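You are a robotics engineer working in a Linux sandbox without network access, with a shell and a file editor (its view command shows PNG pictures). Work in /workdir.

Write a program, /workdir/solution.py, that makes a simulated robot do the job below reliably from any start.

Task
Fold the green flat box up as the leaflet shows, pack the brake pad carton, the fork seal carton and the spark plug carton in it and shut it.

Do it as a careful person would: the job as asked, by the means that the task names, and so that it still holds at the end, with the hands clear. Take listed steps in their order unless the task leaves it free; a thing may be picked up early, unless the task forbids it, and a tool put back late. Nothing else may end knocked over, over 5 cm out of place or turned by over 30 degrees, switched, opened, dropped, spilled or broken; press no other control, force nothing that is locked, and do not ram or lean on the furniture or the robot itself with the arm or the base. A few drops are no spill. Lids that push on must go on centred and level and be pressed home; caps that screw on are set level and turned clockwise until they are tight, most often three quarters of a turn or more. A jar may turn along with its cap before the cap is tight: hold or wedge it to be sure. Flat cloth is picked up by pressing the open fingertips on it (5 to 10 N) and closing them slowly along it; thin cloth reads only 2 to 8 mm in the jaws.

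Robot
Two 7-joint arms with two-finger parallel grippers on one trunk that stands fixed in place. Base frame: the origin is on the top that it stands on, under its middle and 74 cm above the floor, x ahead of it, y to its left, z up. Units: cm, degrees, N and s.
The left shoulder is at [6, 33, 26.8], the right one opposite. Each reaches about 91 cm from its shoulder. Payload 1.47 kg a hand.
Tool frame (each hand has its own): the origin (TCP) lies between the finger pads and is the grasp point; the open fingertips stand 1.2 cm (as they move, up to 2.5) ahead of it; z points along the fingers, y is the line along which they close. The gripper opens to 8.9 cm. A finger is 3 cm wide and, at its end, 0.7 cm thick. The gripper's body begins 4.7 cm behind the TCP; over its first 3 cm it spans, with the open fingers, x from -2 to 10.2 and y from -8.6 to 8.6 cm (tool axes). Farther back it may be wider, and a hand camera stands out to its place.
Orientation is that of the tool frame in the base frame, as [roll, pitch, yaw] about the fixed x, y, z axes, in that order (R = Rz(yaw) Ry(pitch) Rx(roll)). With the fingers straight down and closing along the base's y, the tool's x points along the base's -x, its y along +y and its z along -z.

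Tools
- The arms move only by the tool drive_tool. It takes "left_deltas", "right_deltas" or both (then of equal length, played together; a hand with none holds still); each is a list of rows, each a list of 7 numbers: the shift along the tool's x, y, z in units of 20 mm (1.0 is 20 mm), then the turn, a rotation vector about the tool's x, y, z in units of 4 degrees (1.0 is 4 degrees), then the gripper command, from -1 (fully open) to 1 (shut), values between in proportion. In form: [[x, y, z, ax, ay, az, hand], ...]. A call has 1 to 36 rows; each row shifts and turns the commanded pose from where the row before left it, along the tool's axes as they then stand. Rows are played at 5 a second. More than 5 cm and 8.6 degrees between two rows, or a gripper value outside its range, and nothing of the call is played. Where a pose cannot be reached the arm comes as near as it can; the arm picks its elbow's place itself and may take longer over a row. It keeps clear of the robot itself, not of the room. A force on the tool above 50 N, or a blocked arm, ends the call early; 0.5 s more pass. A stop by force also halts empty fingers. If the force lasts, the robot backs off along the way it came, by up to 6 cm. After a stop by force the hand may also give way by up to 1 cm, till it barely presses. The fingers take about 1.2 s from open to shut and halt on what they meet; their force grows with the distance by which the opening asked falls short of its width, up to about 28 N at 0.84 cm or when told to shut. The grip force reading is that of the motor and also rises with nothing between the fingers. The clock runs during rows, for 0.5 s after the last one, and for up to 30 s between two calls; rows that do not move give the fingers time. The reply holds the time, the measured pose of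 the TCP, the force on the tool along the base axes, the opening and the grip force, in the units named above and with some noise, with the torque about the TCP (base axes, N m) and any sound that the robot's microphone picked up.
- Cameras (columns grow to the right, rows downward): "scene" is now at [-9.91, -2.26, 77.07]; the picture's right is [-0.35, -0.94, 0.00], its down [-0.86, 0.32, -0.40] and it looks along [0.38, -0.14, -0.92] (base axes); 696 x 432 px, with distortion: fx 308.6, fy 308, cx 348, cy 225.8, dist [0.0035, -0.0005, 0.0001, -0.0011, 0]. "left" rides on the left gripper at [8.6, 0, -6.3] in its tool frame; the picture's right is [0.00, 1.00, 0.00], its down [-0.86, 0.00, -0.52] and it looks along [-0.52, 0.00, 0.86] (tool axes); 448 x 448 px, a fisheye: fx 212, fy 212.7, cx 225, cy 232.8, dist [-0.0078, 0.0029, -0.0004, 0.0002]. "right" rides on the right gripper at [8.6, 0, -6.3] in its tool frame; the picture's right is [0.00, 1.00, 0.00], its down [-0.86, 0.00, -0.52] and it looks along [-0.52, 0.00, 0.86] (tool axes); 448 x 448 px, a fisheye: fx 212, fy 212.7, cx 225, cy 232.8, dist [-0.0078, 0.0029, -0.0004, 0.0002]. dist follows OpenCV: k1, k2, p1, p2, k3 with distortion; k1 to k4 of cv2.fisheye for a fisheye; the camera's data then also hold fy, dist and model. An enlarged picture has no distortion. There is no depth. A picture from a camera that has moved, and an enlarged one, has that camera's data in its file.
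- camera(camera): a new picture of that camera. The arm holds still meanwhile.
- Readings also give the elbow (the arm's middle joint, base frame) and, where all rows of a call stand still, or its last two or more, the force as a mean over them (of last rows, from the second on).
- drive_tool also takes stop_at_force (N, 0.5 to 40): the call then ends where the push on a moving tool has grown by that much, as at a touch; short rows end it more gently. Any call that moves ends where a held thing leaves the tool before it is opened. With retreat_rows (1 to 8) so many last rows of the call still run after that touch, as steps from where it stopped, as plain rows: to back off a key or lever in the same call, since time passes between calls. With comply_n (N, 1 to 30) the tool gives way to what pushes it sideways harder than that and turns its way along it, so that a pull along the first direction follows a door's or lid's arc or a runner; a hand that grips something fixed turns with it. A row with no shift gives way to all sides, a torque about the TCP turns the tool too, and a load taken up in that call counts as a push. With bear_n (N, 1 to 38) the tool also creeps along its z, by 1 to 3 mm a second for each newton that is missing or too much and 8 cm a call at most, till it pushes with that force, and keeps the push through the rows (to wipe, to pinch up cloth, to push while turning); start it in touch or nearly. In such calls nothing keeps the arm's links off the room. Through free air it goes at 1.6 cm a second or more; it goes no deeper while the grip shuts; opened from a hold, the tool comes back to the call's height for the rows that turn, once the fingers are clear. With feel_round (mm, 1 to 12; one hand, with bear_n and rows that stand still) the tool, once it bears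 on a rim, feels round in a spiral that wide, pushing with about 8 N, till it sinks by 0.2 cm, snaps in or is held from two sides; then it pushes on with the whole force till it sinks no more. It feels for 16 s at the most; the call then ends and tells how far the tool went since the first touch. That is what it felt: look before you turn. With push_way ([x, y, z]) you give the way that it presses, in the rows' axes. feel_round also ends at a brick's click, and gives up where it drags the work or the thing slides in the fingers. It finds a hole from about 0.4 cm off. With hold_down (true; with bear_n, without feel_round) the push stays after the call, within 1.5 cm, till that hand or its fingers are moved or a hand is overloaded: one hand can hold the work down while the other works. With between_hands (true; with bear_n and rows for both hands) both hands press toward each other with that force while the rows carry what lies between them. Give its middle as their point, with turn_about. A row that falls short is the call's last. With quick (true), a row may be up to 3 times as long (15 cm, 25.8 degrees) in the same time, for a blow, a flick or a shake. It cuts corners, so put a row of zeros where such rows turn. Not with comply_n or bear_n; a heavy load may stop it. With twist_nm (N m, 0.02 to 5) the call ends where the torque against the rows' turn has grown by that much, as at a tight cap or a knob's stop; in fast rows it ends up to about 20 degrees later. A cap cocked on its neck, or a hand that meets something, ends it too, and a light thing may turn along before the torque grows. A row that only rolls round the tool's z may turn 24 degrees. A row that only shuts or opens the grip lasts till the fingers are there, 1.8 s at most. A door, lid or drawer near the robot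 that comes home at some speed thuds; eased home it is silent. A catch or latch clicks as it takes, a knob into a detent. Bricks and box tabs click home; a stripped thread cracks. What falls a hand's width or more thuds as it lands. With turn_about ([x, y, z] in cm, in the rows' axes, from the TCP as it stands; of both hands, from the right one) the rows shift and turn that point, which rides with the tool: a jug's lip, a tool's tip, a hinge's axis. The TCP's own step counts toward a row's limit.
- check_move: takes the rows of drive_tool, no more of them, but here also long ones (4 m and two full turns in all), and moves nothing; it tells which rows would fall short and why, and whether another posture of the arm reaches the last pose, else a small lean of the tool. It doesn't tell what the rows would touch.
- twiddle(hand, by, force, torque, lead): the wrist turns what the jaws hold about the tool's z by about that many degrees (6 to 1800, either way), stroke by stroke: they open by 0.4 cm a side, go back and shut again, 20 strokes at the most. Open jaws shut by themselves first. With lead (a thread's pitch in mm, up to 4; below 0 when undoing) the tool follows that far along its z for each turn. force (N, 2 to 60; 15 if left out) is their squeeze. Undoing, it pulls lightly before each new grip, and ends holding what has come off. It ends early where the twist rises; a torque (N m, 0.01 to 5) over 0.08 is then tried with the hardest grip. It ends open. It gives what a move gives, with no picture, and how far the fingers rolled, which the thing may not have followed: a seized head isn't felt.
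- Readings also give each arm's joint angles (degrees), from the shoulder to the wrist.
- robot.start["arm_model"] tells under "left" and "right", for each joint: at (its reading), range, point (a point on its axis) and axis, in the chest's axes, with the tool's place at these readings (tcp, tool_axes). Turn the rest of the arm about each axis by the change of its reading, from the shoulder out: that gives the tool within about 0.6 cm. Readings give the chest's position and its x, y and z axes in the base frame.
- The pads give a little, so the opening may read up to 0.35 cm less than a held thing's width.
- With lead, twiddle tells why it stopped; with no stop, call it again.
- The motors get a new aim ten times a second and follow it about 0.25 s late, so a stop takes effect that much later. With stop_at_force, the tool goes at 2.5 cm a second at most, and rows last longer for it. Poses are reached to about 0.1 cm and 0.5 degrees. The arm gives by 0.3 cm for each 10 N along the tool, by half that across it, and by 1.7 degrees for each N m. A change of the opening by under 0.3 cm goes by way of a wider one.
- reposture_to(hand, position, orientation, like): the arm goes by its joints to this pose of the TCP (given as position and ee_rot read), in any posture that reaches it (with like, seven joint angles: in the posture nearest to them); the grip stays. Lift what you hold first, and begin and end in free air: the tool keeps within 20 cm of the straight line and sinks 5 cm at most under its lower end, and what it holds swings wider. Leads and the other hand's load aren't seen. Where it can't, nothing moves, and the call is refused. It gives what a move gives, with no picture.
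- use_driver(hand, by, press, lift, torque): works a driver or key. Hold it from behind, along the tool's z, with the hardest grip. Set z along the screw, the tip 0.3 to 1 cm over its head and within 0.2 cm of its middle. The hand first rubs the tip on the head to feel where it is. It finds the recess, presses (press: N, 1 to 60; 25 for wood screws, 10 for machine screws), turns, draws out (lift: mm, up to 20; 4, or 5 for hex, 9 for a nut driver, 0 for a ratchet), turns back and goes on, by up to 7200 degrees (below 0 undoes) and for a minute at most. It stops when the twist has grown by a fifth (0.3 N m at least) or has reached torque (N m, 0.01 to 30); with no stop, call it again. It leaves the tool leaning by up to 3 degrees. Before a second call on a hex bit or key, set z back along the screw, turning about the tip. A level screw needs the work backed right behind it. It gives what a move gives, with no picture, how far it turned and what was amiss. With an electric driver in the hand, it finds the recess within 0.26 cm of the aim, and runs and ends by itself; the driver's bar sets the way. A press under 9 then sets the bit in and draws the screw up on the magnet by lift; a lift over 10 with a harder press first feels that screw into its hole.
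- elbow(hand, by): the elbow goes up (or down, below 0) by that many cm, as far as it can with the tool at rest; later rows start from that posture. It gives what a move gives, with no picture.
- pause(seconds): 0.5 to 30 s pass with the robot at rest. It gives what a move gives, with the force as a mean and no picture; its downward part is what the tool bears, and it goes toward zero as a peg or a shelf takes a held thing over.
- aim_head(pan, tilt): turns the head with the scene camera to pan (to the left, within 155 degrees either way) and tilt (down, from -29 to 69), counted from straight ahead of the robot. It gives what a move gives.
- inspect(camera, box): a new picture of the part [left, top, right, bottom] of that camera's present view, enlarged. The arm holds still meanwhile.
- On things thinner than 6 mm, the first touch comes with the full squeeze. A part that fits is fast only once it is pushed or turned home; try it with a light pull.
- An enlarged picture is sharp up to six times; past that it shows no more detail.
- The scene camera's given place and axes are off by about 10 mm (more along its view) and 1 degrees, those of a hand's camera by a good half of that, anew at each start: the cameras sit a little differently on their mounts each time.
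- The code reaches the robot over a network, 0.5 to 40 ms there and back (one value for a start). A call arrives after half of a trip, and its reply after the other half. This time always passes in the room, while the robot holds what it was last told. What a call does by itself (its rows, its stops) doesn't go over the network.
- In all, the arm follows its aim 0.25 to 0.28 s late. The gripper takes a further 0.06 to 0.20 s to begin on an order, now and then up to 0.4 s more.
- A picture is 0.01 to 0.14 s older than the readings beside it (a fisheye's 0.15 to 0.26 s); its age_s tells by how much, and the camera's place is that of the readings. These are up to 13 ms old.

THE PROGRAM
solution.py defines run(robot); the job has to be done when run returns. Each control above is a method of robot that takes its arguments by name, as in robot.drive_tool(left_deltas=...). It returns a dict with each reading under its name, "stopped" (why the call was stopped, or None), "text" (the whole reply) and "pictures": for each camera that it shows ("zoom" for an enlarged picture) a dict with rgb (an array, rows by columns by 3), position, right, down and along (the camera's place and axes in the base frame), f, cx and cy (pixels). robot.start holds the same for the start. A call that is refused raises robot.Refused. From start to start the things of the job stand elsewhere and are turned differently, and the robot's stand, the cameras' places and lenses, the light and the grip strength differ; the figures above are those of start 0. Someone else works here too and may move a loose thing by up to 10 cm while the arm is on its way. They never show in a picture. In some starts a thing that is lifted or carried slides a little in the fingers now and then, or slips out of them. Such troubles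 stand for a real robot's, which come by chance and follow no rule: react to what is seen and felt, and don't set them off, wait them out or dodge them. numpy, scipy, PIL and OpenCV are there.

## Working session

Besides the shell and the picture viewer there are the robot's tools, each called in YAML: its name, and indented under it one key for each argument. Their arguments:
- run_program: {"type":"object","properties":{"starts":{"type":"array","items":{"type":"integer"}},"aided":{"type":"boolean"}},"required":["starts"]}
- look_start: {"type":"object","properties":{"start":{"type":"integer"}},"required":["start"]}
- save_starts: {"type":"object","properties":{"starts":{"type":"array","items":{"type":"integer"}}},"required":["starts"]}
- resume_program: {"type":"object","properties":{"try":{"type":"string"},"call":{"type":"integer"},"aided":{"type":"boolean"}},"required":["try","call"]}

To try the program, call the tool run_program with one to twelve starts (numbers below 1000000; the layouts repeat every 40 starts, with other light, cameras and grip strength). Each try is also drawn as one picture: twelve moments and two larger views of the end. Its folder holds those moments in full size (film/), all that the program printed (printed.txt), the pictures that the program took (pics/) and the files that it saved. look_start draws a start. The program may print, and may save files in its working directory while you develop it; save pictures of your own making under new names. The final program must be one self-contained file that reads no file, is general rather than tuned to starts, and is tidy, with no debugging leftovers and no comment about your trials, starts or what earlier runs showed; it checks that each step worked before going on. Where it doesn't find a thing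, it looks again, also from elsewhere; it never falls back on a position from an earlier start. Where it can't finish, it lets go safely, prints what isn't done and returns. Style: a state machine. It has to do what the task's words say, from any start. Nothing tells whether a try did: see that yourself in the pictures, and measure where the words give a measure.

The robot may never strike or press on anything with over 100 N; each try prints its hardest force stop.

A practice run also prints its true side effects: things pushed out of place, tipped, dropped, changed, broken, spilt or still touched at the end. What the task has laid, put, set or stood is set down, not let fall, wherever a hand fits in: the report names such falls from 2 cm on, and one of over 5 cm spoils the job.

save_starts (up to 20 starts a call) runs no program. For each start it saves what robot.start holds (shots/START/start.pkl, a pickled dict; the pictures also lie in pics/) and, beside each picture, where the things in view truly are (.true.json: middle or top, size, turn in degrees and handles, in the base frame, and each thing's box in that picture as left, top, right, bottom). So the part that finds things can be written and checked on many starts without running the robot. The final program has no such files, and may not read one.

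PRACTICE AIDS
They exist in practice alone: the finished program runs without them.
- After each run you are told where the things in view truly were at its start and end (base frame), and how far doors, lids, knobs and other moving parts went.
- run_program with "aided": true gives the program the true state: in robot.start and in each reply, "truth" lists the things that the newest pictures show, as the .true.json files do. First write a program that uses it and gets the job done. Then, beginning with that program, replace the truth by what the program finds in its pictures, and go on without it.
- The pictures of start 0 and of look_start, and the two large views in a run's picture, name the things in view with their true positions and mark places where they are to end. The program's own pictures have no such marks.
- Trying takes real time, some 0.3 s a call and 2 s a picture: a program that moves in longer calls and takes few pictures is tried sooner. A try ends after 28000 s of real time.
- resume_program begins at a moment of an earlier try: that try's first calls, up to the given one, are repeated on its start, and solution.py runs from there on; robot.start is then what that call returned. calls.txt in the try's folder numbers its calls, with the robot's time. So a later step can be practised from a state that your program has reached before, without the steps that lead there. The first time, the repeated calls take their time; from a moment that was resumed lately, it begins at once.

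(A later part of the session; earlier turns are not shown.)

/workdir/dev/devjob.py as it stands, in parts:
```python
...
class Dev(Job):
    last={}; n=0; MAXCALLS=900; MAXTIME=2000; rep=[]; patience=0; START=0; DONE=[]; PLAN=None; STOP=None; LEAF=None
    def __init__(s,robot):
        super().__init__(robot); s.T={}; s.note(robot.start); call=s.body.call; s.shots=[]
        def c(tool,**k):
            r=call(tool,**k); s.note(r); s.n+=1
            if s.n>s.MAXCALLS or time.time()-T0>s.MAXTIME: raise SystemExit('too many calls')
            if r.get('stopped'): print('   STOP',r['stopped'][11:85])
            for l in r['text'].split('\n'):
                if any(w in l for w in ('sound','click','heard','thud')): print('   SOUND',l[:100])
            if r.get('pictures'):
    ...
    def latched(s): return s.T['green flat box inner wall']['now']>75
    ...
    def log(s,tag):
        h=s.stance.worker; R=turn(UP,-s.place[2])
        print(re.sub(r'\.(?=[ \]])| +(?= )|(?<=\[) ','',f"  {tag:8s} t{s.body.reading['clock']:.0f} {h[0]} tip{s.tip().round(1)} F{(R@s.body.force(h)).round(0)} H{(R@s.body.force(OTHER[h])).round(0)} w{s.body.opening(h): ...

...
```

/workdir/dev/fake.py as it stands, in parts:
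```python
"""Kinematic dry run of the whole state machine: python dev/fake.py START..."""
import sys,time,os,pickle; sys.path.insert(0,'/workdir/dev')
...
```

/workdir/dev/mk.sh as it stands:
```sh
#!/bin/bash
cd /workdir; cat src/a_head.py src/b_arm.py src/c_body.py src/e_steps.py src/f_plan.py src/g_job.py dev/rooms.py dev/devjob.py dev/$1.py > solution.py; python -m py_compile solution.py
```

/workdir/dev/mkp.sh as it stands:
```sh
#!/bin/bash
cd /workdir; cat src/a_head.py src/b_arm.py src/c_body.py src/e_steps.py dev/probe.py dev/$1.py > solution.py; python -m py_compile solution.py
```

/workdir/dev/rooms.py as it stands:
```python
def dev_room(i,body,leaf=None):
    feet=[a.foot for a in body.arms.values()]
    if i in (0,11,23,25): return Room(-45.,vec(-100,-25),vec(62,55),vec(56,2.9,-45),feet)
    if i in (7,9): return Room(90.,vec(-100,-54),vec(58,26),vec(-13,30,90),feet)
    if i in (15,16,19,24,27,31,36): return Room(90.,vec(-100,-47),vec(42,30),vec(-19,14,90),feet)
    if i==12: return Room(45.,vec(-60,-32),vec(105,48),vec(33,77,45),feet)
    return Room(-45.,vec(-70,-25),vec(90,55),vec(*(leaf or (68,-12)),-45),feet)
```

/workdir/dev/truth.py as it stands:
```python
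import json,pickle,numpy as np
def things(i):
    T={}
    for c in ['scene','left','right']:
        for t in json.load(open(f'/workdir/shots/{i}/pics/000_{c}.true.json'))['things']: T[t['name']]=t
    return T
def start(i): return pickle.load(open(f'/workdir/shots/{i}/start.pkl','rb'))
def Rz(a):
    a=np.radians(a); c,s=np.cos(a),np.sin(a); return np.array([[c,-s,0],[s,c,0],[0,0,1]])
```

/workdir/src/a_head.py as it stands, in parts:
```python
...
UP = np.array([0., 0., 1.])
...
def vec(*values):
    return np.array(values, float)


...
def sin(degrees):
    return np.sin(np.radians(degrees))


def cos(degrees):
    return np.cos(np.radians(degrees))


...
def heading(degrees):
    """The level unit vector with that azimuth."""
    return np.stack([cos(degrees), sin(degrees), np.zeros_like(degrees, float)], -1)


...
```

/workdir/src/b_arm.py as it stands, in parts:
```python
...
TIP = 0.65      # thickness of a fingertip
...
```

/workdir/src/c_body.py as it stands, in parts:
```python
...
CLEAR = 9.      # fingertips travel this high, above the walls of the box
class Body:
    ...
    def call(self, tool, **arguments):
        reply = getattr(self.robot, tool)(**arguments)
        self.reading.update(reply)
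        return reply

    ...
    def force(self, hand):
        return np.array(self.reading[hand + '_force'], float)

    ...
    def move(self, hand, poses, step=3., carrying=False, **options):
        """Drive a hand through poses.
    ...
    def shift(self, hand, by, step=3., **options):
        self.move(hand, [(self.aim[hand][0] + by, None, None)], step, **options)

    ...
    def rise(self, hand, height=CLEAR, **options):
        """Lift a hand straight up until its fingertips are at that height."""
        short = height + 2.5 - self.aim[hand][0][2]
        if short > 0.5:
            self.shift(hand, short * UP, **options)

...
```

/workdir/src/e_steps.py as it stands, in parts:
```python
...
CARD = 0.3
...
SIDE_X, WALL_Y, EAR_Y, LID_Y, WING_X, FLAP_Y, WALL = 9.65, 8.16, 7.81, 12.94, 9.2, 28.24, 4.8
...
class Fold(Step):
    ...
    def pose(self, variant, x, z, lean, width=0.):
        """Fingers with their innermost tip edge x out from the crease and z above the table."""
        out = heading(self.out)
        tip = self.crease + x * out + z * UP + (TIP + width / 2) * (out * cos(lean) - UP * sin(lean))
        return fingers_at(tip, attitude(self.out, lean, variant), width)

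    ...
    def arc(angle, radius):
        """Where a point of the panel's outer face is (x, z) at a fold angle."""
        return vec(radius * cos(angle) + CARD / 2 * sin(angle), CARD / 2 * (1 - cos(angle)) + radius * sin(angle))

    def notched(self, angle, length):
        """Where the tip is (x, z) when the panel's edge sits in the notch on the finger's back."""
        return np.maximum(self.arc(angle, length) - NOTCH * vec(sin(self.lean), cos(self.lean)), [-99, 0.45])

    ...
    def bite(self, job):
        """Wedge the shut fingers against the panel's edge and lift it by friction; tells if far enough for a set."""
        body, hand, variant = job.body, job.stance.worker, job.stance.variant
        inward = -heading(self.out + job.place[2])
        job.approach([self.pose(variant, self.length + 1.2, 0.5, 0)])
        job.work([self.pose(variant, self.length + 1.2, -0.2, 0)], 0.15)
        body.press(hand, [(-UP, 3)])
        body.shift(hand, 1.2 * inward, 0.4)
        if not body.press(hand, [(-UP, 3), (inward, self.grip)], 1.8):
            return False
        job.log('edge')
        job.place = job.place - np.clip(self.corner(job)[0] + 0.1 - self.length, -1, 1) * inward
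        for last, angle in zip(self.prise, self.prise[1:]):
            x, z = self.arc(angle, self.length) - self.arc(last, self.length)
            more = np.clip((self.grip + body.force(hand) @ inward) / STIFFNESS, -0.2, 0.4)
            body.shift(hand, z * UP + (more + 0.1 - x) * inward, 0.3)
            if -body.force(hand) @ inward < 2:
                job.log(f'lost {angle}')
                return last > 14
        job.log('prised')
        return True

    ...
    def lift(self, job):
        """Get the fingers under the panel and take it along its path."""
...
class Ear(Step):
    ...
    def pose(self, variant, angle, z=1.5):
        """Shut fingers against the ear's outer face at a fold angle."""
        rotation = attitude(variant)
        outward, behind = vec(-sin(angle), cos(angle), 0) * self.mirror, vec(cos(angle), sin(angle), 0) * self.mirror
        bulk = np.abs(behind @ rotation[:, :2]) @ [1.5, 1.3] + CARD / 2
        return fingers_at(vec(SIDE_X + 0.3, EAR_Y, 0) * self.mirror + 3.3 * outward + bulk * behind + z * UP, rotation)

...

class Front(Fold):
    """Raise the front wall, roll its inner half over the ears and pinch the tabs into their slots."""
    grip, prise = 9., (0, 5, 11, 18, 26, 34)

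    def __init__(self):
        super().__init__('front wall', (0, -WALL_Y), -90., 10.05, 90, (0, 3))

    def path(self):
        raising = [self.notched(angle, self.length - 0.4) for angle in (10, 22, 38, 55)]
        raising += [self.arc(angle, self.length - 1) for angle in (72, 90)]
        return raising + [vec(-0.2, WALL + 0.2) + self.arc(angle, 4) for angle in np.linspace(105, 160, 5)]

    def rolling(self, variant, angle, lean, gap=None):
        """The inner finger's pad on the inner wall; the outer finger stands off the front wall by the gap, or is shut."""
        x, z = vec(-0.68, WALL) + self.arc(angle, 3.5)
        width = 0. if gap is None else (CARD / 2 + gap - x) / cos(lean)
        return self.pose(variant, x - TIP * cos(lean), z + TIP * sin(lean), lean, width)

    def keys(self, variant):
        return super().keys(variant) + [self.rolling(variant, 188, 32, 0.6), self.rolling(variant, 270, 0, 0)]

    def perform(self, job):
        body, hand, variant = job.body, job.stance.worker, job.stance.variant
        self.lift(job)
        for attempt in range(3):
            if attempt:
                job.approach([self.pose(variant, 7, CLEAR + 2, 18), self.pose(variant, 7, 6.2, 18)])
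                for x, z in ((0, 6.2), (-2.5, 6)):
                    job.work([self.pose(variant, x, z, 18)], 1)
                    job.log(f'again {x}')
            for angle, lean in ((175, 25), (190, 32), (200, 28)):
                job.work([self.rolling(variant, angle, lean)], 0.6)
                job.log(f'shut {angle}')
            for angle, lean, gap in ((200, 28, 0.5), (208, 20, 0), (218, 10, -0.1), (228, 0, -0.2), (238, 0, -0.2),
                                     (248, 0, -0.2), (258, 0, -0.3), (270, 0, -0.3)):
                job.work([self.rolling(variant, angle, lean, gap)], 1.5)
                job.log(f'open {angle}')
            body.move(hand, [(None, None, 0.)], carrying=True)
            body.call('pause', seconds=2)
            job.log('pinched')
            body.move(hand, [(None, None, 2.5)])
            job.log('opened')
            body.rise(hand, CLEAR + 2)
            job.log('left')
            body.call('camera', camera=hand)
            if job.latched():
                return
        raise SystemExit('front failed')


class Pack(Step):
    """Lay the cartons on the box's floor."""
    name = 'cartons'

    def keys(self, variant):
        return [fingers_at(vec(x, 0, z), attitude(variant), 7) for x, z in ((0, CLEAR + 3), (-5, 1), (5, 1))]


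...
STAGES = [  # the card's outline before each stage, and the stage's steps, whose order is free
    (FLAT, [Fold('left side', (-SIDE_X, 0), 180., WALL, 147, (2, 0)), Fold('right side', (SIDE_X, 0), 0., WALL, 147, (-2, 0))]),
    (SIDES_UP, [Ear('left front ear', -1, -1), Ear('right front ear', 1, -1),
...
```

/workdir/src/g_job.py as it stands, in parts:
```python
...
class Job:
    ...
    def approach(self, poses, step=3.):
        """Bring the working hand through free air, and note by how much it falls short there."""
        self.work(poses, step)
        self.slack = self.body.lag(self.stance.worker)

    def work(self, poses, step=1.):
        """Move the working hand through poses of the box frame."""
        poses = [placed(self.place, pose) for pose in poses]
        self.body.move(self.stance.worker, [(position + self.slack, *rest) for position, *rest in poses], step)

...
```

run_program:
  starts: [48,88,128]
  aided: true

```text
start 48: the program ran to its end; ended at 551 s after 453 calls; force stops 2, the hardest at 56 N; side effects: none; picture: runs/052_start48/film.png
truly, at the start (base frame, cm): green flat box middle [45.3, -57.2, 0.2], turned -42.0 degrees; brake pad carton middle [38.1, -23.2, 1.1], turned 88.0 degrees; green flat box inside top [45.4, -57.1, 0.3], turned -42.0 degrees; fork seal carton middle [49.4, -25.4, 1.0], turned -25.0 degrees; spark plug carton middle [31.3, -40.5, 1.2], turned 74.0 degrees; green flat box left back ear middle [43.4, -41.3, 0.2], turned to 0.0 degrees (shut 90.0, open 0.0); green flat box left side middle [36.4, -49.1, 0.2], turned to 0.0 degrees (shut 90.0, open 0.0); green flat box left lid wing middle [51.1, -34.3, 0.2], turned to 0.0 degrees (shut 90.0, open 0.0); green flat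 box back wall middle [52.4, -49.4, 0.2], turned to -0.0 degrees (shut 90.0, open 0.0); green flat box left front ear middle [29.2, -57.1, 0.2], turned to -0.0 degrees (shut 90.0, open 0.0); green flat box lid middle [59.1, -41.9, 0.2], turned to 0.0 degrees (shut 90.0, open 0.0); green flat box front wall middle [38.2, -65.1, 0.2], turned to -0.0 degrees (shut 90.0, open 0.0); green flat box wall top middle [36.4, -67.1, 0.2], turned to -0.0 degrees (shut 90.0, open 0.0); green flat box lid flap middle [65.6, -34.8, 0.2], turned to 0.0 degrees (shut 90.0, open 0.0); box leaflet middle [75.3, -17.6, 13.3], turned -45.0 degrees; green flat box inner wall middle [34.6, -69.1, 0.2], turned to 0.0 degrees (shut 90.0, open 0.0)
truly, at the end (base frame, cm): green flat box middle [35.2, -22.6, 0.2], turned -142.0 degrees; brake pad carton middle [33.0, 15.1, 1.1], turned 88.0 degrees; green flat box inside top [35.3, -22.8, 0.3], turned -142.0 degrees; fork seal carton middle [45.0, 3.0, 1.0], turned -25.0 degrees; spark plug carton middle [21.1, 3.4, 1.2], turned 74.0 degrees; green flat box inner wall middle [28.2, -13.6, 6.7], turned to 25.5 degrees (shut 90.0, open 0.0); green flat box wall top middle [28.1, -13.6, 4.1], turned to 20.0 degrees (shut 90.0, open 0.0); green flat box left back ear middle [46.1, -24.5, 2.9], turned to 82.3 degrees (shut 90.0, open 0.0); green flat box left side middle [43.1, -16.4, 2.5], turned to 81.3 degrees (shut 90.0, open 0.0); green flat box right back ear middle [34.5, -33.6, 2.9], turned to 83.2 degrees (shut 90.0, open 0.0); green flat box back wall middle [41.7, -30.9, 0.2], turned to 0.0 degrees (shut 90.0, open 0.0); green flat box front wall middle [29.2, -14.9, 2.0], turned to 48.3 degrees (shut 90.0, open 0.0); green flat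 box right side middle [27.3, -28.8, 2.5], turned to 81.4 degrees (shut 90.0, open 0.0); green flat box left front ear middle [35.8, -11.8, 3.0], turned to 82.4 degrees (shut 90.0, open 0.0); green flat box right front ear middle [24.5, -20.6, 3.0], turned to 81.8 degrees (shut 90.0, open 0.0); green flat box lid middle [48.0, -38.9, 0.2], turned to -0.0 degrees (shut 90.0, open 0.0)
truly, parts that move: green flat box left back ear turns from 90 (shut) to 0 (open) degrees: 0 at the start, -11.3 to 143.7 on the way, 82.3 at the end; green flat box left side turns from 90 (shut) to 0 (open) degrees: 0 at the start, 0 to 140 on the way, 81.3 at the end; green flat box left lid wing turns from 90 (shut) to 0 (open) degrees: 0 at the start, 0 to 0 on the way, 0 at the end; green flat box back wall turns from 90 (shut) to 0 (open) degrees: -0 at the start, -0.2 to 0.1 on the way, 0 at the end; green flat box left front ear turns from 90 (shut) to 0 (open) degrees: -0 at the start, -11.4 to 143.8 on the way, 82.4 at the end; green flat box lid turns from 90 (shut) to 0 (open) degrees: 0 at the start, -0.1 to 0.1 on the way, -0 at the end; green flat box front wall turns from 90 (shut) to 0 (open) degrees: -0 at the start, -0 to 92.7 on the way, 48.3 at the end; green flat box wall top turns from 90 (shut) to 0 (open) degrees: -0 at the start, -0 to 50.4 on the way, 20 at the end
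] w0.0 | d[0.1 -0 ] t0 RFE=143 RS=82
 left t236 r tip[ 7.7 -11.1 9.1] F[0 0 -1] H[-2 0 11] w0.0 | d[0.1 -0 ] t0 RFE=82
t236 #174 == fold right back ear [ 35.9 -42.4 -83. ]
 held t259 r tip[6.6 5.8 1.3] F[-0 1 0] H[0 -0 9] w0.0 | d[0.2 0.1] t0 RBE=146
 left t261 r tip[7.7 10.7 9.1] F[-1 0 -0] H[-0 -0 9] w0.0 | d[0.2 0.1] t0 RBE=84
t261 #188 == slide left front ear [ 35.8 -42.4 -83. ]
t277 #197 == fold left front ear [  35.9  -23.8 -142. ]
 held t303 l tip[-6.6 -6.1 1.5] F[0 -1 0] H[1 -0 10] w0.0 | d[-0.1 0.1] t0 LFE=144 LS=79
 left t305 l tip[-7.8 -10.9 8.9] F[0 -1 -1] H[2 -1 10] w0.0 | d[-0.1 0.1] t0 LFE=83
t305 #214 == fold left back ear [  35.9  -23.8 -142. ]
 held t326 r tip[-6.5 5.9 1.4] F[1 1 1] H[-0 -1 10] w0.0 | d[-0.1 0.1] t0 LBE=144 LS=81
 left t328 r tip[-7.6 11.2 9.1] F[0 -0 1] H[-0 -1 9] w0.0 | d[-0.1 0.1] t0 LBE=82
t328 #227 == fold front wall [  35.9  -23.8 -142. ]
 edge t358 r tip[ 0 -18.8 0 ] F[-1 -8 2] H[1 5 15] w0.0 | d[0 0] t0 
 lost 34 t365 r tip[ 0.1 -16.3 5.5] F[-0 -0 -0] H[0 5 15] w0.0 | d[-0 0] t0 IW=-2 WT=2
 set t368 r tip[ 0.1 -19.9 0.5] F[-0 0 0] H[1 5 15] w0.0 | d[-0 0] t0 
 felt 55 -0.0 t374 r tip[-0 -14.3 7.1] F[-0 -1 0] H[0 4 15] w0.0 | d[-0 0] t0 
 edge t383 r tip[-0 -18.8 -0 ] F[2 -8 4] H[-1 3 15] w0.0 | d[-0 0] t0 
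 lost 34 t390 r tip[-0 -16 5.6] F[0 0 -0] H[0 4 16] w0.0 | d[0 0.1] t0 WT=5
 set t392 r tip[ 0.1 -20.3 0.8] F[-1 0 0] H[0 4 15] w0.0 | d[0 0.1] t0 
 felt 55 2.2 t399 r tip[-0 -14.2 7.2] F[-0 -3 1] H[1 5 15] w0.0 | d[-0.1 0.2] t0 FW=38 IW=10 WT=22
 lifted t402 r tip[-0 -4.7 6.6] F[-0 -1 6] H[1 5 15] w0.0 | d[-0.1 0.2] t0 FW=93 IW=13 LFE=104 LS=80 RFE=104 RS=80 WT=50
 shut 175 t403 r tip[-0.2 -4.2 5.8] F[4 -8 14] H[2 5 15] w0.0 | d[-0.1 0.2] t0 IW=44 WT=40
 shut 190 t404 r tip[-0.3 -4.1 5.5] F[11 -2 38] H[-1 5 15] w0.0 | d[-0.1 0.2] t0 IW=59 LFE=103 WT=33
   STOP row 1 (right hand): the force on the tool passed its limit at 56 N (the re
fold: stopped in row 1 (right hand): the force on the tool passed its limit at 56 N (the readings are from after the stop); the commanded pose is now the measured one
t408 #288 == fold front wall [  36.   -23.8 -142. ]
fold: the front wall did not come off the table
t456 #343 == fold front wall [  35.6  -23.1 -142. ]
fold: the front wall did not come off the table
t503 #397 == fold front wall [  35.4  -22.9 -142. ]
fold: the front wall did not come off the table
not done: front wall
not done: left lid wing
not done: right lid wing
not done: lid flap
not done: cartons
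not done: lid

start 88: the program crashed; ended at 489 s after 318 calls; force stops 0; side effects: order box is still touched; picture: runs/052_start88/film.png
truly, at the start (base frame, cm): green flat box middle [45.3, -57.2, 0.2], turned -42.0 degrees; brake pad carton middle [38.1, -23.2, 1.1], turned 88.0 degrees; green flat box inside top [45.4, -57.1, 0.3], turned -42.0 degrees; fork seal carton middle [49.4, -25.4, 1.0], turned -25.0 degrees; spark plug carton middle [31.3, -40.5, 1.2], turned 74.0 degrees; green flat box inner wall middle [34.6, -69.1, 0.2], turned to 0.0 degrees (shut 90.0, open 0.0); green flat box left front ear middle [29.2, -57.1, 0.2], turned to -0.0 degrees (shut 90.0, open 0.0); green flat box wall top middle [36.4, -67.1, 0.2], turned to -0.0 degrees (shut 90.0, open 0.0); green flat box front wall middle [38.2, -65.1, 0.2], turned to -0.0 degrees (shut 90.0, open 0.0); green flat box left side middle [36.3, -49.1, 0.2], turned to 0.0 degrees (shut 90.0, open 0.0); green flat box right front ear middle [47.0, -73.3, 0.2], turned to -0.0 degrees (shut 90.0, open 0.0); green flat box right side middle [54.3, -65.3, 0.2], turned to 0.0 degrees (shut 90.0, open 0.0); box leaflet middle [75.3, -17.6, 13.3], turned -45.0 degrees
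truly, at the end (base frame, cm): green flat box middle [36.4, -24.3, 0.2], turned -142.0 degrees; brake pad carton middle [33.1, 15.0, 1.1], turned 88.0 degrees; green flat box inside top [36.5, -24.4, 0.3], turned -142.0 degrees; fork seal carton middle [45.0, 3.0, 1.0], turned -25.0 degrees; spark plug carton middle [21.1, 2.9, 1.2], turned -106.0 degrees; green flat box back wall middle [42.8, -32.7, 0.2], turned to 0.1 degrees (shut 90.0, open 0.0); green flat box left back ear middle [47.2, -26.3, 2.9], turned to 82.7 degrees (shut 90.0, open 0.0); green flat box inner wall middle [28.7, -14.3, 4.1], turned to 63.1 degrees (shut 90.0, open 0.0); green flat box left side middle [44.3, -18.2, 2.5], turned to 82.4 degrees (shut 90.0, open 0.0); green flat box right back ear middle [35.7, -35.2, 2.8], turned to 81.2 degrees (shut 90.0, open 0.0); green flat box right side middle [28.5, -30.3, 2.6], turned to 83.8 degrees (shut 90.0, open 0.0); green flat box right front ear middle [25.9, -22.1, 2.9], turned to 83.9 degrees (shut 90.0, open 0.0); green flat box front wall middle [30.0, -16.0, 0.8], turned to 15.1 degrees (shut 90.0, open 0.0); green flat box left front ear middle [37.0, -13.5, 2.9], turned to 82.2 degrees (shut 90.0, open 0.0); green flat box wall top middle [28.4, -13.9, 1.7], turned to 28.2 degrees (shut 90.0, open 0.0); green flat box lid middle [49.0, -40.6, 0.2], turned to -0.1 degrees (shut 90.0, open 0.0)
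truly, parts that move: green flat box inner wall turns from 90 (shut) to 0 (open) degrees: 0 at the start, -1.7 to 111.7 on the way, 63.1 at the end; green flat box left front ear turns from 90 (shut) to 0 (open) degrees: -0 at the start, -9.7 to 143 on the way, 82.2 at the end; green flat box wall top turns from 90 (shut) to 0 (open) degrees: -0 at the start, -0 to 64.3 on the way, 28.2 at the end; green flat box front wall turns from 90 (shut) to 0 (open) degrees: -0 at the start, -0.2 to 92.5 on the way, 15.1 at the end; green flat box left side turns from 90 (shut) to 0 (open) degrees: 0 at the start, 0 to 139.2 on the way, 82.4 at the end; green flat box right front ear turns from 90 (shut) to 0 (open) degrees: -0 at the start, -14.7 to 146.8 on the way, 83.9 at the end; green flat box right side turns from 90 (shut) to 0 (open) degrees: 0 at the start, 0 to 141.6 on the way, 83.8 at the end; green flat box left lid wing turns from 90 (shut) to 0 (open) degrees: 0 at the start, 0 to 0.1 on the way, 0 at the end
 t448 r tip[-0.1 -3.8 5.4] F[1 0 -0] H[-2 -1 16] w3.5 | d[-0 0.2] t0 
 shut 190 t449 r tip[-0.1 -4.1 4.6] F[5 -4 7] H[-0 -1 15] w3.3 | d[-0 0.2] t0 FW=44 IW=70 LFE=80 WT=44
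 shut 200 t450 r tip[-0.2 -4.1 4 ] F[2 -4 4] H[-1 -1 16] w3.2 | d[-0 0.2] t0 
 open 200 t452 r tip[-0 -6.2 2.9] F[0 5 10] H[-1 -0 15] w5.3 | d[-0 0.2] t0 FW=-0 IW=96 WT=32
 open 208 t453 r tip[0 -6.2 2.7] F[1 -0 1] H[-1 -1 15] w4.3 | d[-0 0.2] t0 FW=8 IW=75 WT=36
 open 218 t454 r tip[-0.1 -6.3 2.7] F[-0 -0 -0] H[-1 -1 16] w3.7 | d[-0 0.2] t0 FW=16 IW=66
 open 228 t455 r tip[-0.1 -6.4 2.4] F[-0 0 0] H[-2 -2 15] w3.0 | d[-0 0.2] t0 
 open 238 t456 r tip[-0.1 -6.7 2.1] F[-0 0 -1] H[-2 -1 15] w2.6 | d[-0 0.2] t0 
 open 248 t457 r tip[-0.1 -6.9 1.7] F[0 0 0] H[-1 -1 16] w2.0 | d[-0 0.2] t0 
 open 258 t458 r tip[-0.1 -7.2 1.5] F[-0 -0 1] H[-1 -1 16] w1.4 | d[-0 0.2] t0 
 open 270 t460 r tip[-0.1 -7.5 1.4] F[1 -1 0] H[-1 -1 16] w0.7 | d[-0 0.2] t0 
 pinched t463 r tip[-0.1 -7.5 1.5] F[-0 0 -0] H[-1 -1 16] w0.0 | d[-0 0.2] t0 
 opened t465 r tip[-0.1 -7.5 1.4] F[-0 -0 1] H[-1 -1 14] w2.5 | d[-0 0.2] t0 
 left t466 r tip[0.1 -7.5 9.5] F[0 0 -1] H[-2 -0 16] w2.5 | d[-0 0.2] t0 
 again 0 t470 r tip[0.1 -8.8 5.8] F[0 1 1] H[-1 -0 14] w0.0 | d[-0 0.2] t0 FW=33 IW=75 WT=40
 again -2.5 t471 r tip[0.1 -6.3 5.7] F[0 -0 2] H[-1 -1 15] w0.0 | d[-0 0.2] t0 FW=52 LFE=99 RFE=96
 shut 175 t472 r tip[0 -4 5.3] F[0 0 -0] H[-1 -0 15] w0.0 | d[-0 0.2] t0 FW=27 IW=66 LFE=82 RFE=84 WT=36
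 shut 190 t473 r tip[0.1 -4 4.4] F[0 -0 -1] H[-1 -1 15] w0.0 | d[-0 0.2] t0 
 shut 200 t474 r tip[0 -4.1 3.9] F[-0 0 -0] H[-0 -1 14] w0.0 | d[-0 0.2] t0 
 open 200 t475 r tip[-0 -6.7 2.7] F[4 -0 8] H[-1 -0 15] w5.2 | d[-0 0.2] t0 FW=-0 IW=72 WT=16
 open 208 t476 r tip[0 -6.4 2.6] F[-1 -0 0] H[-1 -1 15] w4.2 | d[-0 0.2] t0 FW=9 IW=64 WT=28
 open 218 t477 r tip[0 -6.5 2.4] F[0 -0 -0] H[-1 -1 14] w3.6 | d[-0 0.2] t0 FW=15
 open 228 t478 r tip[-0 -6.7 2.4] F[1 -1 0] H[-1 -0 14] w3.1 | d[-0 0.2] t0 
 open 238 t480 r tip[0 -6.9 1.9] F[-0 0 -1] H[-1 -0 15] w2.6 | d[-0 0.2] t0 
 open 248 t481 r tip[0.1 -7.1 1.6] F[1 0 1] H[-1 -1 15] w2.1 | d[-0 0.2] t0 
 open 258 t482 r tip[0 -7.4 1.4] F[0 0 -1] H[-1 -1 15] w1.4 | d[-0 0.2] t0 
 open 270 t483 r tip[0 -7.7 1.3] F[-1 -0 -0] H[-1 -0 15] w0.6 | d[-0 0.2] t0 
 pinched t486 r tip[0 -7.7 1.4] F[-0 -1 -0] H[-1 -1 14] w0.0 | d[-0 0.2] t0 
 opened t488 r tip[0 -7.7 1.3] F[0 0 0] H[-1 -0 16] w2.5 | d[-0 0.2] t0 
 left t489 r tip[-0.1 -7.7 9.5] F[0 -0 -0] H[-1 -0 15] w2.5 | d[-0 0.2] t0 
front failed

start 128: the program crashed; ended at 525 s after 370 calls; force stops 0; side effects: order box is still touched; picture: runs/052_start128/film.png
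truly, at the start (base frame, cm): green flat box middle [45.3, -57.2, 0.2], turned -42.0 degrees; brake pad carton middle [38.1, -23.2, 1.1], turned 88.0 degrees; green flat box inside top [45.4, -57.1, 0.3], turned -42.0 degrees; fork seal carton middle [49.4, -25.4, 1.0], turned -25.0 degrees; spark plug carton middle [31.3, -40.5, 1.2], turned 74.0 degrees; green flat box left side middle [36.3, -49.1, 0.2], turned to 0.0 degrees (shut 90.0, open 0.0); green flat box left back ear middle [43.4, -41.3, 0.2], turned to 0.0 degrees (shut 90.0, open 0.0); green flat box back wall middle [52.4, -49.4, 0.2], turned to -0.0 degrees (shut 90.0, open 0.0); green flat box left front ear middle [29.2, -57.1, 0.2], turned to -0.0 degrees (shut 90.0, open 0.0); green flat box front wall middle [38.2, -65.1, 0.2], turned to -0.0 degrees (shut 90.0, open 0.0); green flat box left lid wing middle [51.1, -34.3, 0.2], turned to 0.0 degrees (shut 90.0, open 0.0); green flat box wall top middle [36.4, -67.1, 0.2], turned to -0.0 degrees (shut 90.0, open 0.0); green flat box lid middle [59.1, -41.9, 0.2], turned to 0.0 degrees (shut 90.0, open 0.0); green flat box inner wall middle [34.6, -69.1, 0.2], turned to 0.0 degrees (shut 90.0, open 0.0); green flat box right side middle [54.3, -65.3, 0.2], turned to 0.0 degrees (shut 90.0, open 0.0); green flat box right back ear middle [61.3, -57.5, 0.2], turned to 0.0 degrees (shut 90.0, open 0.0)
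truly, at the end (base frame, cm): green flat box middle [36.2, -23.5, 0.2], turned -143.0 degrees; brake pad carton middle [33.2, 15.1, 1.1], turned 88.0 degrees; green flat box inside top [36.3, -23.6, 0.3], turned -143.0 degrees; fork seal carton middle [44.7, 3.1, 1.0], turned -25.0 degrees; spark plug carton middle [21.1, 3.2, 1.2], turned -106.0 degrees; green flat box back wall middle [42.5, -32.0, 0.2], turned to 0.1 degrees (shut 90.0, open 0.0); green flat box left back ear middle [46.9, -25.7, 2.8], turned to 82.3 degrees (shut 90.0, open 0.0); green flat box left side middle [44.2, -17.6, 2.6], turned to 83.6 degrees (shut 90.0, open 0.0); green flat box right back ear middle [35.3, -34.3, 2.8], turned to 82.6 degrees (shut 90.0, open 0.0); green flat box inner wall middle [28.7, -13.3, 4.2], turned to 62.6 degrees (shut 90.0, open 0.0); green flat box right front ear middle [25.6, -20.9, 2.8], turned to 78.6 degrees (shut 90.0, open 0.0); green flat box right side middle [28.3, -29.4, 2.6], turned to 83.9 degrees (shut 90.0, open 0.0); green flat box front wall middle [30.0, -15.0, 0.8], turned to 15.1 degrees (shut 90.0, open 0.0); green flat box wall top middle [28.5, -13.0, 1.6], turned to 27.1 degrees (shut 90.0, open 0.0); green flat box left front ear middle [37.1, -12.8, 2.9], turned to 85.7 degrees (shut 90.0, open 0.0); green flat box lid middle [48.5, -40.0, 0.2], turned to -0.1 degrees (shut 90.0, open 0.0)
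truly, parts that move: green flat box left side turns from 90 (shut) to 0 (open) degrees: 0 at the start, 0 to 141.4 on the way, 83.6 at the end; green flat box left back ear turns from 90 (shut) to 0 (open) degrees: 0 at the start, -14.3 to 143.4 on the way, 82.3 at the end; green flat box back wall turns from 90 (shut) to 0 (open) degrees: -0 at the start, -0 to 0.1 on the way, 0.1 at the end; green flat box left front ear turns from 90 (shut) to 0 (open) degrees: -0 at the start, -14.3 to 149 on the way, 85.7 at the end; green flat box front wall turns from 90 (shut) to 0 (open) degrees: -0 at the start, -0.2 to 91.7 on the way, 15.1 at the end; green flat box left lid wing turns from 90 (shut) to 0 (open) degrees: 0 at the start, 0 to 0.1 on the way, 0.1 at the end; green flat box wall top turns from 90 (shut) to 0 (open) degrees: -0 at the start, -0 to 59.5 on the way, 27.1 at the end; green flat box lid turns from 90 (shut) to 0 (open) degrees: 0 at the start, -0.1 to 0 on the way, -0.1 at the end
3.6 | d[-0.3 -0.3] t0 FW=52 IW=69
 shut 190 t485 r tip[-0.1 -4.4 4.6] F[10 -8 21] H[-2 3 18] w3.5 | d[-0.3 -0.3] t0 FW=38 IW=75 RFE=80 WT=44
 shut 200 t486 r tip[-0.1 -4.4 4 ] F[5 -5 12] H[-2 3 18] w3.4 | d[-0.3 -0.3] t0 FW=35 RS=86
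 open 200 t488 r tip[0 -6.2 2.7] F[8 10 16] H[-2 3 18] w5.1 | d[-0.3 -0.3] t0 FW=-0 IW=107 RS=84 WT=19
 open 208 t489 r tip[0.1 -6.4 2.6] F[-1 1 1] H[-3 2 19] w4.3 | d[-0.3 -0.3] t0 FW=10 IW=74 WT=30
 open 218 t490 r tip[0.1 -6.4 2.5] F[0 -0 -1] H[-3 1 18] w3.7 | d[-0.3 -0.3] t0 FW=16 IW=68
 open 228 t491 r tip[0.3 -6.7 2.3] F[1 0 0] H[-3 2 19] w3.1 | d[-0.3 -0.3] t0 
 open 238 t492 r tip[0.3 -6.8 1.9] F[-0 0 -0] H[-3 1 20] w2.6 | d[-0.3 -0.3] t0 
 open 248 t493 r tip[0.2 -7.1 1.6] F[0 0 0] H[-2 2 19] w2.1 | d[-0.3 -0.3] t0 
 open 258 t494 r tip[0.2 -7.3 1.4] F[-1 -0 1] H[-3 2 19] w1.4 | d[-0.3 -0.3] t0 
 open 270 t495 r tip[0.1 -7.6 1.3] F[-0 0 0] H[-3 1 18] w0.8 | d[-0.3 -0.3] t0 
 pinched t499 r tip[0.1 -7.6 1.4] F[0 1 1] H[-3 2 18] w0.0 | d[-0.3 -0.3] t0 
 opened t500 r tip[0.1 -7.6 1.3] F[-0 -0 0] H[-3 2 19] w2.5 | d[-0.3 -0.3] t0 
 left t502 r tip[-0.2 -7.6 9.6] F[-0 0 0] H[-3 2 19] w2.5 | d[-0.3 -0.3] t0 
 again 0 t506 r tip[0.1 -8.8 6.1] F[-0 0 1] H[-2 2 20] w0.0 | d[-0.3 -0.3] t0 FW=36 IW=78 WT=35
 again -2.5 t507 r tip[0.2 -6.4 5.8] F[-0 1 0] H[-2 1 19] w0.0 | d[-0.3 -0.3] t0 FW=27 IW=68 WT=31
 shut 175 t508 r tip[0.1 -4 5.4] F[0 -0 -0] H[-4 1 19] w0.0 | d[-0.3 -0.3] t0 
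 shut 190 t509 r tip[0.1 -3.9 4.6] F[-1 0 -1] H[-2 2 19] w0.0 | d[-0.3 -0.3] t0 
 shut 200 t510 r tip[0 -4.1 3.9] F[-0 -1 0] H[-2 1 19] w0.0 | d[-0.3 -0.3] t0 
 open 200 t511 r tip[0.1 -6.5 2.8] F[0 0 1] H[-3 1 19] w5.3 | d[-0.3 -0.3] t0 FW=0 IW=63 WT=27
 open 208 t512 r tip[0.2 -6.3 2.8] F[1 -0 1] H[-3 1 20] w4.2 | d[-0.3 -0.3] t0 FW=14
 open 218 t513 r tip[0.1 -6.4 2.7] F[-0 0 0] H[-2 2 20] w3.6 | d[-0.3 -0.3] t0 
 open 228 t514 r tip[0.1 -6.5 2.5] F[-0 0 -0] H[-2 2 19] w3.1 | d[-0.2 -0.4] t0 
 open 238 t515 r tip[0.1 -6.8 2 ] F[-1 1 -1] H[-2 2 20] w2.6 | d[-0.2 -0.4] t0 
 open 248 t517 r tip[0.2 -7 1.8] F[1 -1 -0] H[-2 2 20] w2.1 | d[-0.2 -0.4] t0 
 open 258 t518 r tip[0.2 -7.3 1.7] F[-0 0 0] H[-2 1 19] w1.4 | d[-0.2 -0.4] t0 
 open 270 t519 r tip[0.1 -7.7 1.5] F[-0 0 -1] H[-2 1 20] w0.6 | d[-0.2 -0.4] t0 
 pinched t523 r tip[0.1 -7.8 1.5] F[0 0 -0] H[-3 1 19] w0.0 | d[-0.2 -0.4] t0 
 opened t524 r tip[0.1 -7.8 1.5] F[0 -0 -0] H[-2 1 20] w2.5 | d[-0.2 -0.4] t0 
 left t525 r tip[0.3 -7.8 9.7] F[0 0 0] H[-2 2 19] w2.5 | d[-0.2 -0.4] t0 
front failed
```

```bash
cd /workdir; for s in 88 128; do grep -A24 -m1 "fold front wall" runs/052_start$s/printed.txt | cut -c1-130; echo; done; grep -h "lost\|felt 55" runs/052_start*/printed.txt | cut -c1-100 | head -20
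```

```text
t311 #195 == fold front wall [  36.2  -24.  -142. ]
 edge t340 r tip[-0 -18.8 -0 ] F[-1 -9 2] H[-0 3 13] w0.0 | d[0 0] t0 
 lost 34 t347 r tip[-0 -16.4 5.5] F[0 0 -0] H[-0 4 11] w0.0 | d[-0 0.2] t0 IW=-2 WT=2
 set t350 r tip[ 0.1 -20.2 0.7] F[1 1 0] H[0 4 12] w0.0 | d[-0 0.2] t0 
 felt 55 0.2 t356 r tip[-0 -14.1 7.1] F[0 -0 0] H[0 5 14] w0.0 | d[0.1 0.1] t0 
 edge t365 r tip[ 0 -18.6 -0 ] F[1 -7 4] H[0 4 12] w0.0 | d[-0 0.2] t0 
 lost 34 t372 r tip[ 0.1 -16.2 5.6] F[0 0 0] H[-1 4 12] w0.0 | d[-0 0] t0 
 set t375 r tip[ 0.1 -20.2 0.6] F[1 -1 0] H[0 5 12] w0.0 | d[-0 0] t0 
 felt 55 -0.4 t381 r tip[ 0 -14.2 7 ] F[-0 0 0] H[-0 4 14] w0.0 | d[-0 0] t0 WT=5
 edge t388 r tip[-0.1 -18.8 0 ] F[2 -7 3] H[-1 4 13] w0.0 | d[-0 0] t0 
 prised t396 r tip[-0.1 -15.9 5.6] F[-0 -4 1] H[-1 5 12] w0.0 | d[-0 0.2] t0 FW=19 IW=13 WT=27
 set t398 r tip[-0.1 -20.3 0.8] F[1 1 -0] H[-0 4 13] w0.0 | d[0 0.1] t0 FW=3 IW=-0 WT=8
 felt 55 1.7 t405 r tip[-0.1 -14.2 7 ] F[1 -3 0] H[-0 5 12] w0.0 | d[-0.1 0.3] t0 FW=42 IW=8 WT=21
 lifted t408 r tip[-0.2 -4.8 6.7] F[-0 -0 5] H[-1 4 12] w0.0 | d[-0.1 0.3] t0 FW=92 IW=13 LFE=102 RFE=104 RS=81 WT=48
 shut 175 t409 r tip[-0.4 -4.2 5.9] F[2 -9 13] H[-1 5 13] w0.0 | d[-0.1 0.3] t0 IW=32 LFE=104
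 shut 190 t410 r tip[-0.4 -4.2 5.5] F[8 -6 29] H[-0 5 12] w0.0 | d[-0.1 0.3] t0 IW=52 LS=82 WT=40
 shut 200 t411 r tip[-0.5 -4.2 5.3] F[12 -2 44] H[-2 4 12] w0.0 | d[-0.1 0.3] t0 IW=58 LFE=102 WT=38
 open 200 t413 r tip[-0.3 -6.2 3 ] F[-2 8 9] H[-1 2 13] w5.7 | d[-0 0.2] t0 FW=81 IW=70 LFE=88 LS=86 RFE=88 RS=86 WT=49
 open 208 t414 r tip[-0.2 -6.3 2.9] F[-1 -1 5] H[-2 3 13] w4.6 | d[-0 0.2] t0 FW=90 IW=76 LFE=92 RFE=91
 open 218 t414 r tip[-0.2 -6.6 3 ] F[ 2 -11 9] H[-1 2 13] w4.3 | d[0 0.3] t0 IW=84 RFE=93 WT=51
 open 228 t415 r tip[-0.2 -6.8 3.1] F[ 2 -16 16] H[-0 5 12] w4.0 | d[-0.1 0.3] t0 IW=90
 open 238 t417 r tip[-0.2 -7.1 2.8] F[ 3 -16 19] H[-1 5 12] w3.9 | d[-0.1 0.3] t0 IW=98 WT=53
 open 248 t417 r tip[-0.2 -7.2 2.6] F[ 4 -13 19] H[0 5 12] w3.8 | d[0 0.4] t0 IW=102 WT=56
 open 258 t419 r tip[-0.2 -7.5 2.1] F[ 1 -12 13] H[0 5 12] w3.6 | d[0 0.4] t0 IW=107 RFE=91 WT=61
 open 270 t420 r tip[-0.2 -7.6 1.9] F[0 -4 12] H[-1 4 13] w3.4 | d[0 0.4] t0 IW=110 LS=88 RS=88 WT=64

t360 #243 == fold front wall [  36.2  -23.8 -142. ]
 edge t388 r tip[ 0.2 -18.8 0 ] F[2 -8 4] H[-0 2 16] w0.0 | d[-0.1 0.1] t0 
 lost 34 t395 r tip[ 0.2 -16.1 5.5] F[0 0 0] H[-0 5 15] w0.0 | d[-0.1 0.1] t0 IW=-2 WT=2
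 set t398 r tip[ 0.2 -20 1.1] F[-0 -1 -1] H[1 4 15] w0.0 | d[-0.1 0.1] t0 
 felt 55 0.0 t404 r tip[ 0 -14.2 6.8] F[1 -1 -0] H[-0 2 15] w0.0 | d[-0.1 0.1] t0 
 edge t413 r tip[-0.1 -18.6 -0 ] F[ 3 -10 4] H[0 4 14] w0.0 | d[-0.2 0.2] t0 
 lost 34 t420 r tip[-0.2 -16 5.6] F[0 0 -0] H[1 4 16] w0.0 | d[-0.2 0 ] t0 
 set t423 r tip[ 0 -20.1 0.8] F[0 0 1] H[-0 3 16] w0.0 | d[-0.2 0 ] t0 
 felt 55 -0.2 t429 r tip[-0.3 -14 7 ] F[-0 1 0] H[-0 5 15] w0.0 | d[-0.2 0.2] t0 WT=5
 edge t439 r tip[-0.1 -18.7 -0 ] F[ 2 -10 3] H[0 4 15] w0.0 | d[-0.2 0.2] t0 
 prised t446 r tip[-0 -16.1 5.5] F[0 -5 2] H[-0 4 14] w0.0 | d[-0.2 0.1] t0 FW=18 IW=14 WT=29
 set t449 r tip[-0.2 -20.2 0.5] F[0 -0 -0] H[-0 5 14] w0.0 | d[-0.2 0.1] t0 FW=2 IW=-0 WT=9
 felt 55 1.4 t455 r tip[ 0.2 -14.2 7.1] F[-0 -1 -1] H[-0 5 14] w0.0 | d[-0.2 0.3] t0 FW=42 IW=8 WT=22
 lifted t458 r tip[0 -4.9 6.8] F[1 -1 7] H[-1 5 15] w0.0 | d[-0.2 0.3] t0 FW=92 IW=20 LFE=100 RFE=98 RS=80 WT=43
 shut 175 t459 r tip[-0.1 -4.2 5.7] F[0 -4 7] H[-1 5 14] w0.0 | d[-0.2 0.3] t0 IW=54 LFE=98 RFE=96 WT=36
 shut 190 t460 r tip[-0.1 -4.1 5.2] F[4 -3 23] H[-1 5 15] w0.0 | d[-0.2 0.3] t0 IW=76 LFE=96 RFE=94 WT=28
 shut 200 t461 r tip[-0.1 -4.2 4.7] F[5 -2 28] H[-1 5 15] w0.0 | d[-0.2 0.3] t0 IW=88 LFE=94 RS=82
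 open 200 t462 r tip[0 -6.2 3.1] F[-2 5 8] H[-1 2 16] w5.8 | d[-0.2 0.1] t0 FW=85 LFE=89 RFE=89 RS=83 WT=30
 open 208 t463 r tip[0.1 -6.3 3 ] F[1 -3 7] H[-2 -0 16] w4.7 | d[-0.2 0.1] t0 FW=91 LFE=93 RFE=93 WT=36
 open 218 t464 r tip[0.1 -6.6 3.1] F[ 2 -11 10] H[-2 2 16] w4.5 | d[-0.2 0.1] t0 IW=94
 open 228 t465 r tip[0 -6.9 3.2] F[ 2 -15 16] H[-2 3 16] w4.4 | d[-0.2 0.1] t0 IW=96 LS=85 WT=38
 open 238 t466 r tip[0.1 -7 3 ] F[ 6 -14 20] H[-2 2 16] w4.4 | d[-0.2 0.1] t0 IW=100 RS=85
 open 248 t467 r tip[0 -7.1 2.8] F[ 9 -10 23] H[-1 4 15] w4.3 | d[-0.2 0.1] t0 IW=103 WT=41
 open 258 t468 r tip[0 -7.4 2.4] F[ 4 -11 19] H[-1 3 15] w4.2 | d[-0.2 0.1] t0 IW=107 WT=46
 open 270 t469 r tip[0 -7.7 2 ] F[1 -8 13] H[-1 4 16] w3.8 | d[-0.2 0.1] t0 IW=112 LFE=91 LS=87 RFE=91 RS=87 WT=54

 felt 55 4.4 t119 r tip[13 -0.1 3.1] F[5 -0 0] H[-6 1 14] w0.0 | d[0 -0] t0 RS=52
 lost 16 t176 l tip[-13.9 0.1 1.8] F[-1 0 -1] H[4 -1 13] w0.0 | d[0.2 0.1] t0 
 lost 16 t187 l tip[-14 -0.1 1.5] F[-1 1 0] H[5 -1 13] w0.0 | d[0.2 0 ] t0 
 lost 16 t199 l tip[-14 -0 1.5] F[0 -0 1] H[4 -1 14] w0.0 | d[0.1 0.1] t0 
 felt 55 5.6 t231 l tip[-13.2 -0 2.8] F[-10 -1 4] H[6 -1 15] w0.0 | d[0.1 0.1] t0 LS=47
 lost 34 t395 r tip[ 0.2 -16.1 5.5] F[0 0 0] H[-0 5 15] w0.0 | d[-0.1 0.1] t0 IW=-2 WT=2
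 felt 55 0.0 t404 r tip[ 0 -14.2 6.8] F[1 -1 -0] H[-0 2 15] w0.0 | d[-0.1 0.1] t0 
 lost 34 t420 r tip[-0.2 -16 5.6] F[0 0 -0] H[1 4 16] w0.0 | d[-0.2 0 ] t0 
 felt 55 -0.2 t429 r tip[-0.3 -14 7 ] F[-0 1 0] H[-0 5 15] w0.0 | d[-0.2 0.2] t0 WT=5
 felt 55 1.4 t455 r tip[ 0.2 -14.2 7.1] F[-0 -1 -1] H[-0 5 14] w0.0 | d[-0.2 0.3] t0 FW=42 IW=8 WT=2
 felt 55 5.4 t116 r tip[13.2 0.1 3.1] F[9 -0 4] H[-6 0 14] w0.0 | d[-0.1 -0.1] t0 RS=49
 felt 55 5.3 t200 l tip[-13.1 0.1 2.9] F[-10 -1 5] H[7 -1 16] w0.0 | d[0.2 0.1] t0 LS=48
 lost 34 t365 r tip[ 0.1 -16.3 5.5] F[-0 -0 -0] H[0 5 15] w0.0 | d[-0 0] t0 IW=-2 WT=2
 felt 55 -0.0 t374 r tip[-0 -14.3 7.1] F[-0 -1 0] H[0 4 15] w0.0 | d[-0 0] t0 
 lost 34 t390 r tip[-0 -16 5.6] F[0 0 -0] H[0 4 16] w0.0 | d[0 0.1] t0 WT=5
 felt 55 2.2 t399 r tip[-0 -14.2 7.2] F[-0 -3 1] H[1 5 15] w0.0 | d[-0.1 0.2] t0 FW=38 IW=10 WT=22
 felt 55 5.7 t120 r tip[13.5 -0.1 3.2] F[9 -1 3] H[-5 1 14] w0.0 | d[-0 -0.1] t0 RS=46
 felt 55 5.6 t183 l tip[-13 0.1 2.8] F[-9 -1 4] H[6 1 16] w0.0 | d[0.4 0.1] t0 LS=46
 lost 34 t347 r tip[-0 -16.4 5.5] F[0 0 -0] H[-0 4 11] w0.0 | d[-0 0.2] t0 IW=-2 WT=2
 felt 55 0.2 t356 r tip[-0 -14.1 7.1] F[0 -0 0] H[0 5 14] w0.0 | d[0.1 0.1] t0 
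```

```bash
cd /workdir; python - <<'E'
s=open('src/e_steps.py').read()
s=s.replace('''        for last, angle in zip(self.prise, self.prise[1:]):
            x, z = self.arc(angle, self.length) - self.arc(last, self.length)
''','''        for last, angle in zip(self.prise, self.prise[1:]):
            x, z = self.edge(angle) - self.edge(last)
''').replace("return last > 14","return last >= self.prise[-3]")
s=s.replace('''    def notched(self, angle, length):''','''    def edge(self, angle):
        """Where the panel's edge is (x, z) while it is prised up."""
        return self.arc(angle, self.length)

    def notched(self, angle, length):''')
s=s.replace("WALL, 147, (2, 0))","WALL, 160, (2, 0))").replace("WALL, 147, (-2, 0))","WALL, 160, (-2, 0))")
a=s.index("class Front(Fold)"); b=s.index("class Pack(Step)")
s=s[:a]+'''class Front(Fold):
    """Raise the front wall, roll its inner half over the ears and pinch the tabs into their slots."""
    grip, prise = 10., (0, 6, 14, 23, 33, 44, 55)

    def __init__(self):
        super().__init__('front wall', (0, -WALL_Y), -90., 10.05, 90, (0, 3))

    def edge(self, angle):
        return self.arc(min(angle, 4 + angle / 5, 10), WALL) + self.arc(angle, self.length - WALL)

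    def path(self):
        raising = [self.notched(angle, self.length - 0.6) for angle in (10, 22, 38, 55)]
        raising += [self.arc(angle, self.length - 1.2) for angle in (72, 88)]
        return raising + [vec(0, WALL + 0.2) + self.arc(angle, 3.7) for angle in np.linspace(105, 160, 5)]

    def rolling(self, variant, angle, lean, gap=None):
        """The inner finger's pad on the inner wall; the outer finger stands off the front wall by the gap, or is shut."""
        x, z = vec(-0.6, WALL + 0.1) + self.arc(angle, 3.5)
        width = 0. if gap is None else (CARD / 2 + gap - x) / cos(lean)
        return self.pose(variant, x - TIP * cos(lean), z + TIP * sin(lean), lean, width)

    def astride(self, variant, x, z, width, lean=40):
        """Open fingers with the tip of the outer pad at (x, z)."""
        return self.pose(variant, x - (width + TIP) * cos(lean), z + (width + TIP) * sin(lean), lean, width)

    def keys(self, variant):
        return super().keys(variant) + [self.astride(variant, 3.8, 2.2, 8.5), self.rolling(variant, 270, 0, 0)]

    def perform(self, job):
        body, hand, variant = job.body, job.stance.worker, job.stance.variant
        self.lift(job)
        for attempt in range(4):
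            if not attempt:
                for angle, lean in ((175, 25), (190, 28), (203, 24)) + ((215, 14), (226, 8), (236, 4)) * job.two:
                    job.work([self.rolling(variant, angle, lean)], 0.6)
                    job.log(f'shut {angle}')
                    if body.force(hand)[2] > 22:
                        break
                if job.two:
                    job.work([self.rolling(variant, angle, 14) for angle in (200, 170, 140)] + [self.pose(variant, 1, 11, 18)], 1.5)
                    job.log('released')
                    body.call('camera', camera=hand)
            turns = ((203, 22, 0.2), (215, 12, 0), (227, 2, -0.1), (238, 0, -0.1), (248, 0, -0.1), (258, 0, -0.2), (270, 0, -0.2))
            if attempt or job.two:
                job.approach([self.astride(variant, 8, 9.5, 8.5), self.astride(variant, 3.8, 2.2, 8.5)], 2)
                job.log('astride')
                for x, z, width in ((0.3, 3.3, 8.5), (0.2, 3.4, 5.6)):
                    job.work([self.astride(variant, x, z, width)], 1)
                    job.log(f'up {width}')
                turns = ((172, 36, 0.1), (188, 30, 0.1)) + turns
            for angle, lean, gap in turns:
                job.work([self.rolling(variant, angle, lean, gap)], 1.5)
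                job.log(f'open {angle}')
            body.move(hand, [(None, None, 0.)], carrying=True)
            body.call('pause', seconds=2)
            job.log('pinched')
            if attempt:
                for x, z in ((0, -0.6), (0.5, 0), (-1, 0), (0.5, 0)):
                    body.shift(hand, x * heading(self.out + job.place[2]) + z * UP, 0.3, carrying=True)
                    job.log(f'wiggle')
            body.move(hand, [(None, None, 3.)])
            job.log('opened')
            body.rise(hand, CLEAR + 2)
            job.log('left')
            body.call('camera', camera=hand)
            if job.latched():
                return
        raise SystemExit('front failed')


'''+s[b:]
open('src/e_steps.py','w').write(s)
s=open('dev/devjob.py').read()
s=s.replace("last={}; n=0;","two=1; last={}; n=0;")
open('dev/devjob.py','w').write(s)
s=open('dev/fake.py').read()
s=s.replace("    patience=0\n","    patience=0; two=1\n")
open('dev/fake.py','w').write(s)
E
export OMP_NUM_THREADS=1 OPENBLAS_NUM_THREADS=1; timeout 500 python dev/fake.py 8
```

```text
start 8 [ 45. -57. -42.] chart 0s: f[45.  3.] s[21.  3.] b[33. 15.] ->[ 36. -42. -42.]. RS. ->[ 36. -42. -82.] LS. RFE. RBE. ->[  36.  -24. -142.] LFE. LBE. FW. LLW. RLW. LF C L. | done 12 robot 557s calls 254 cpu 27s []
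```

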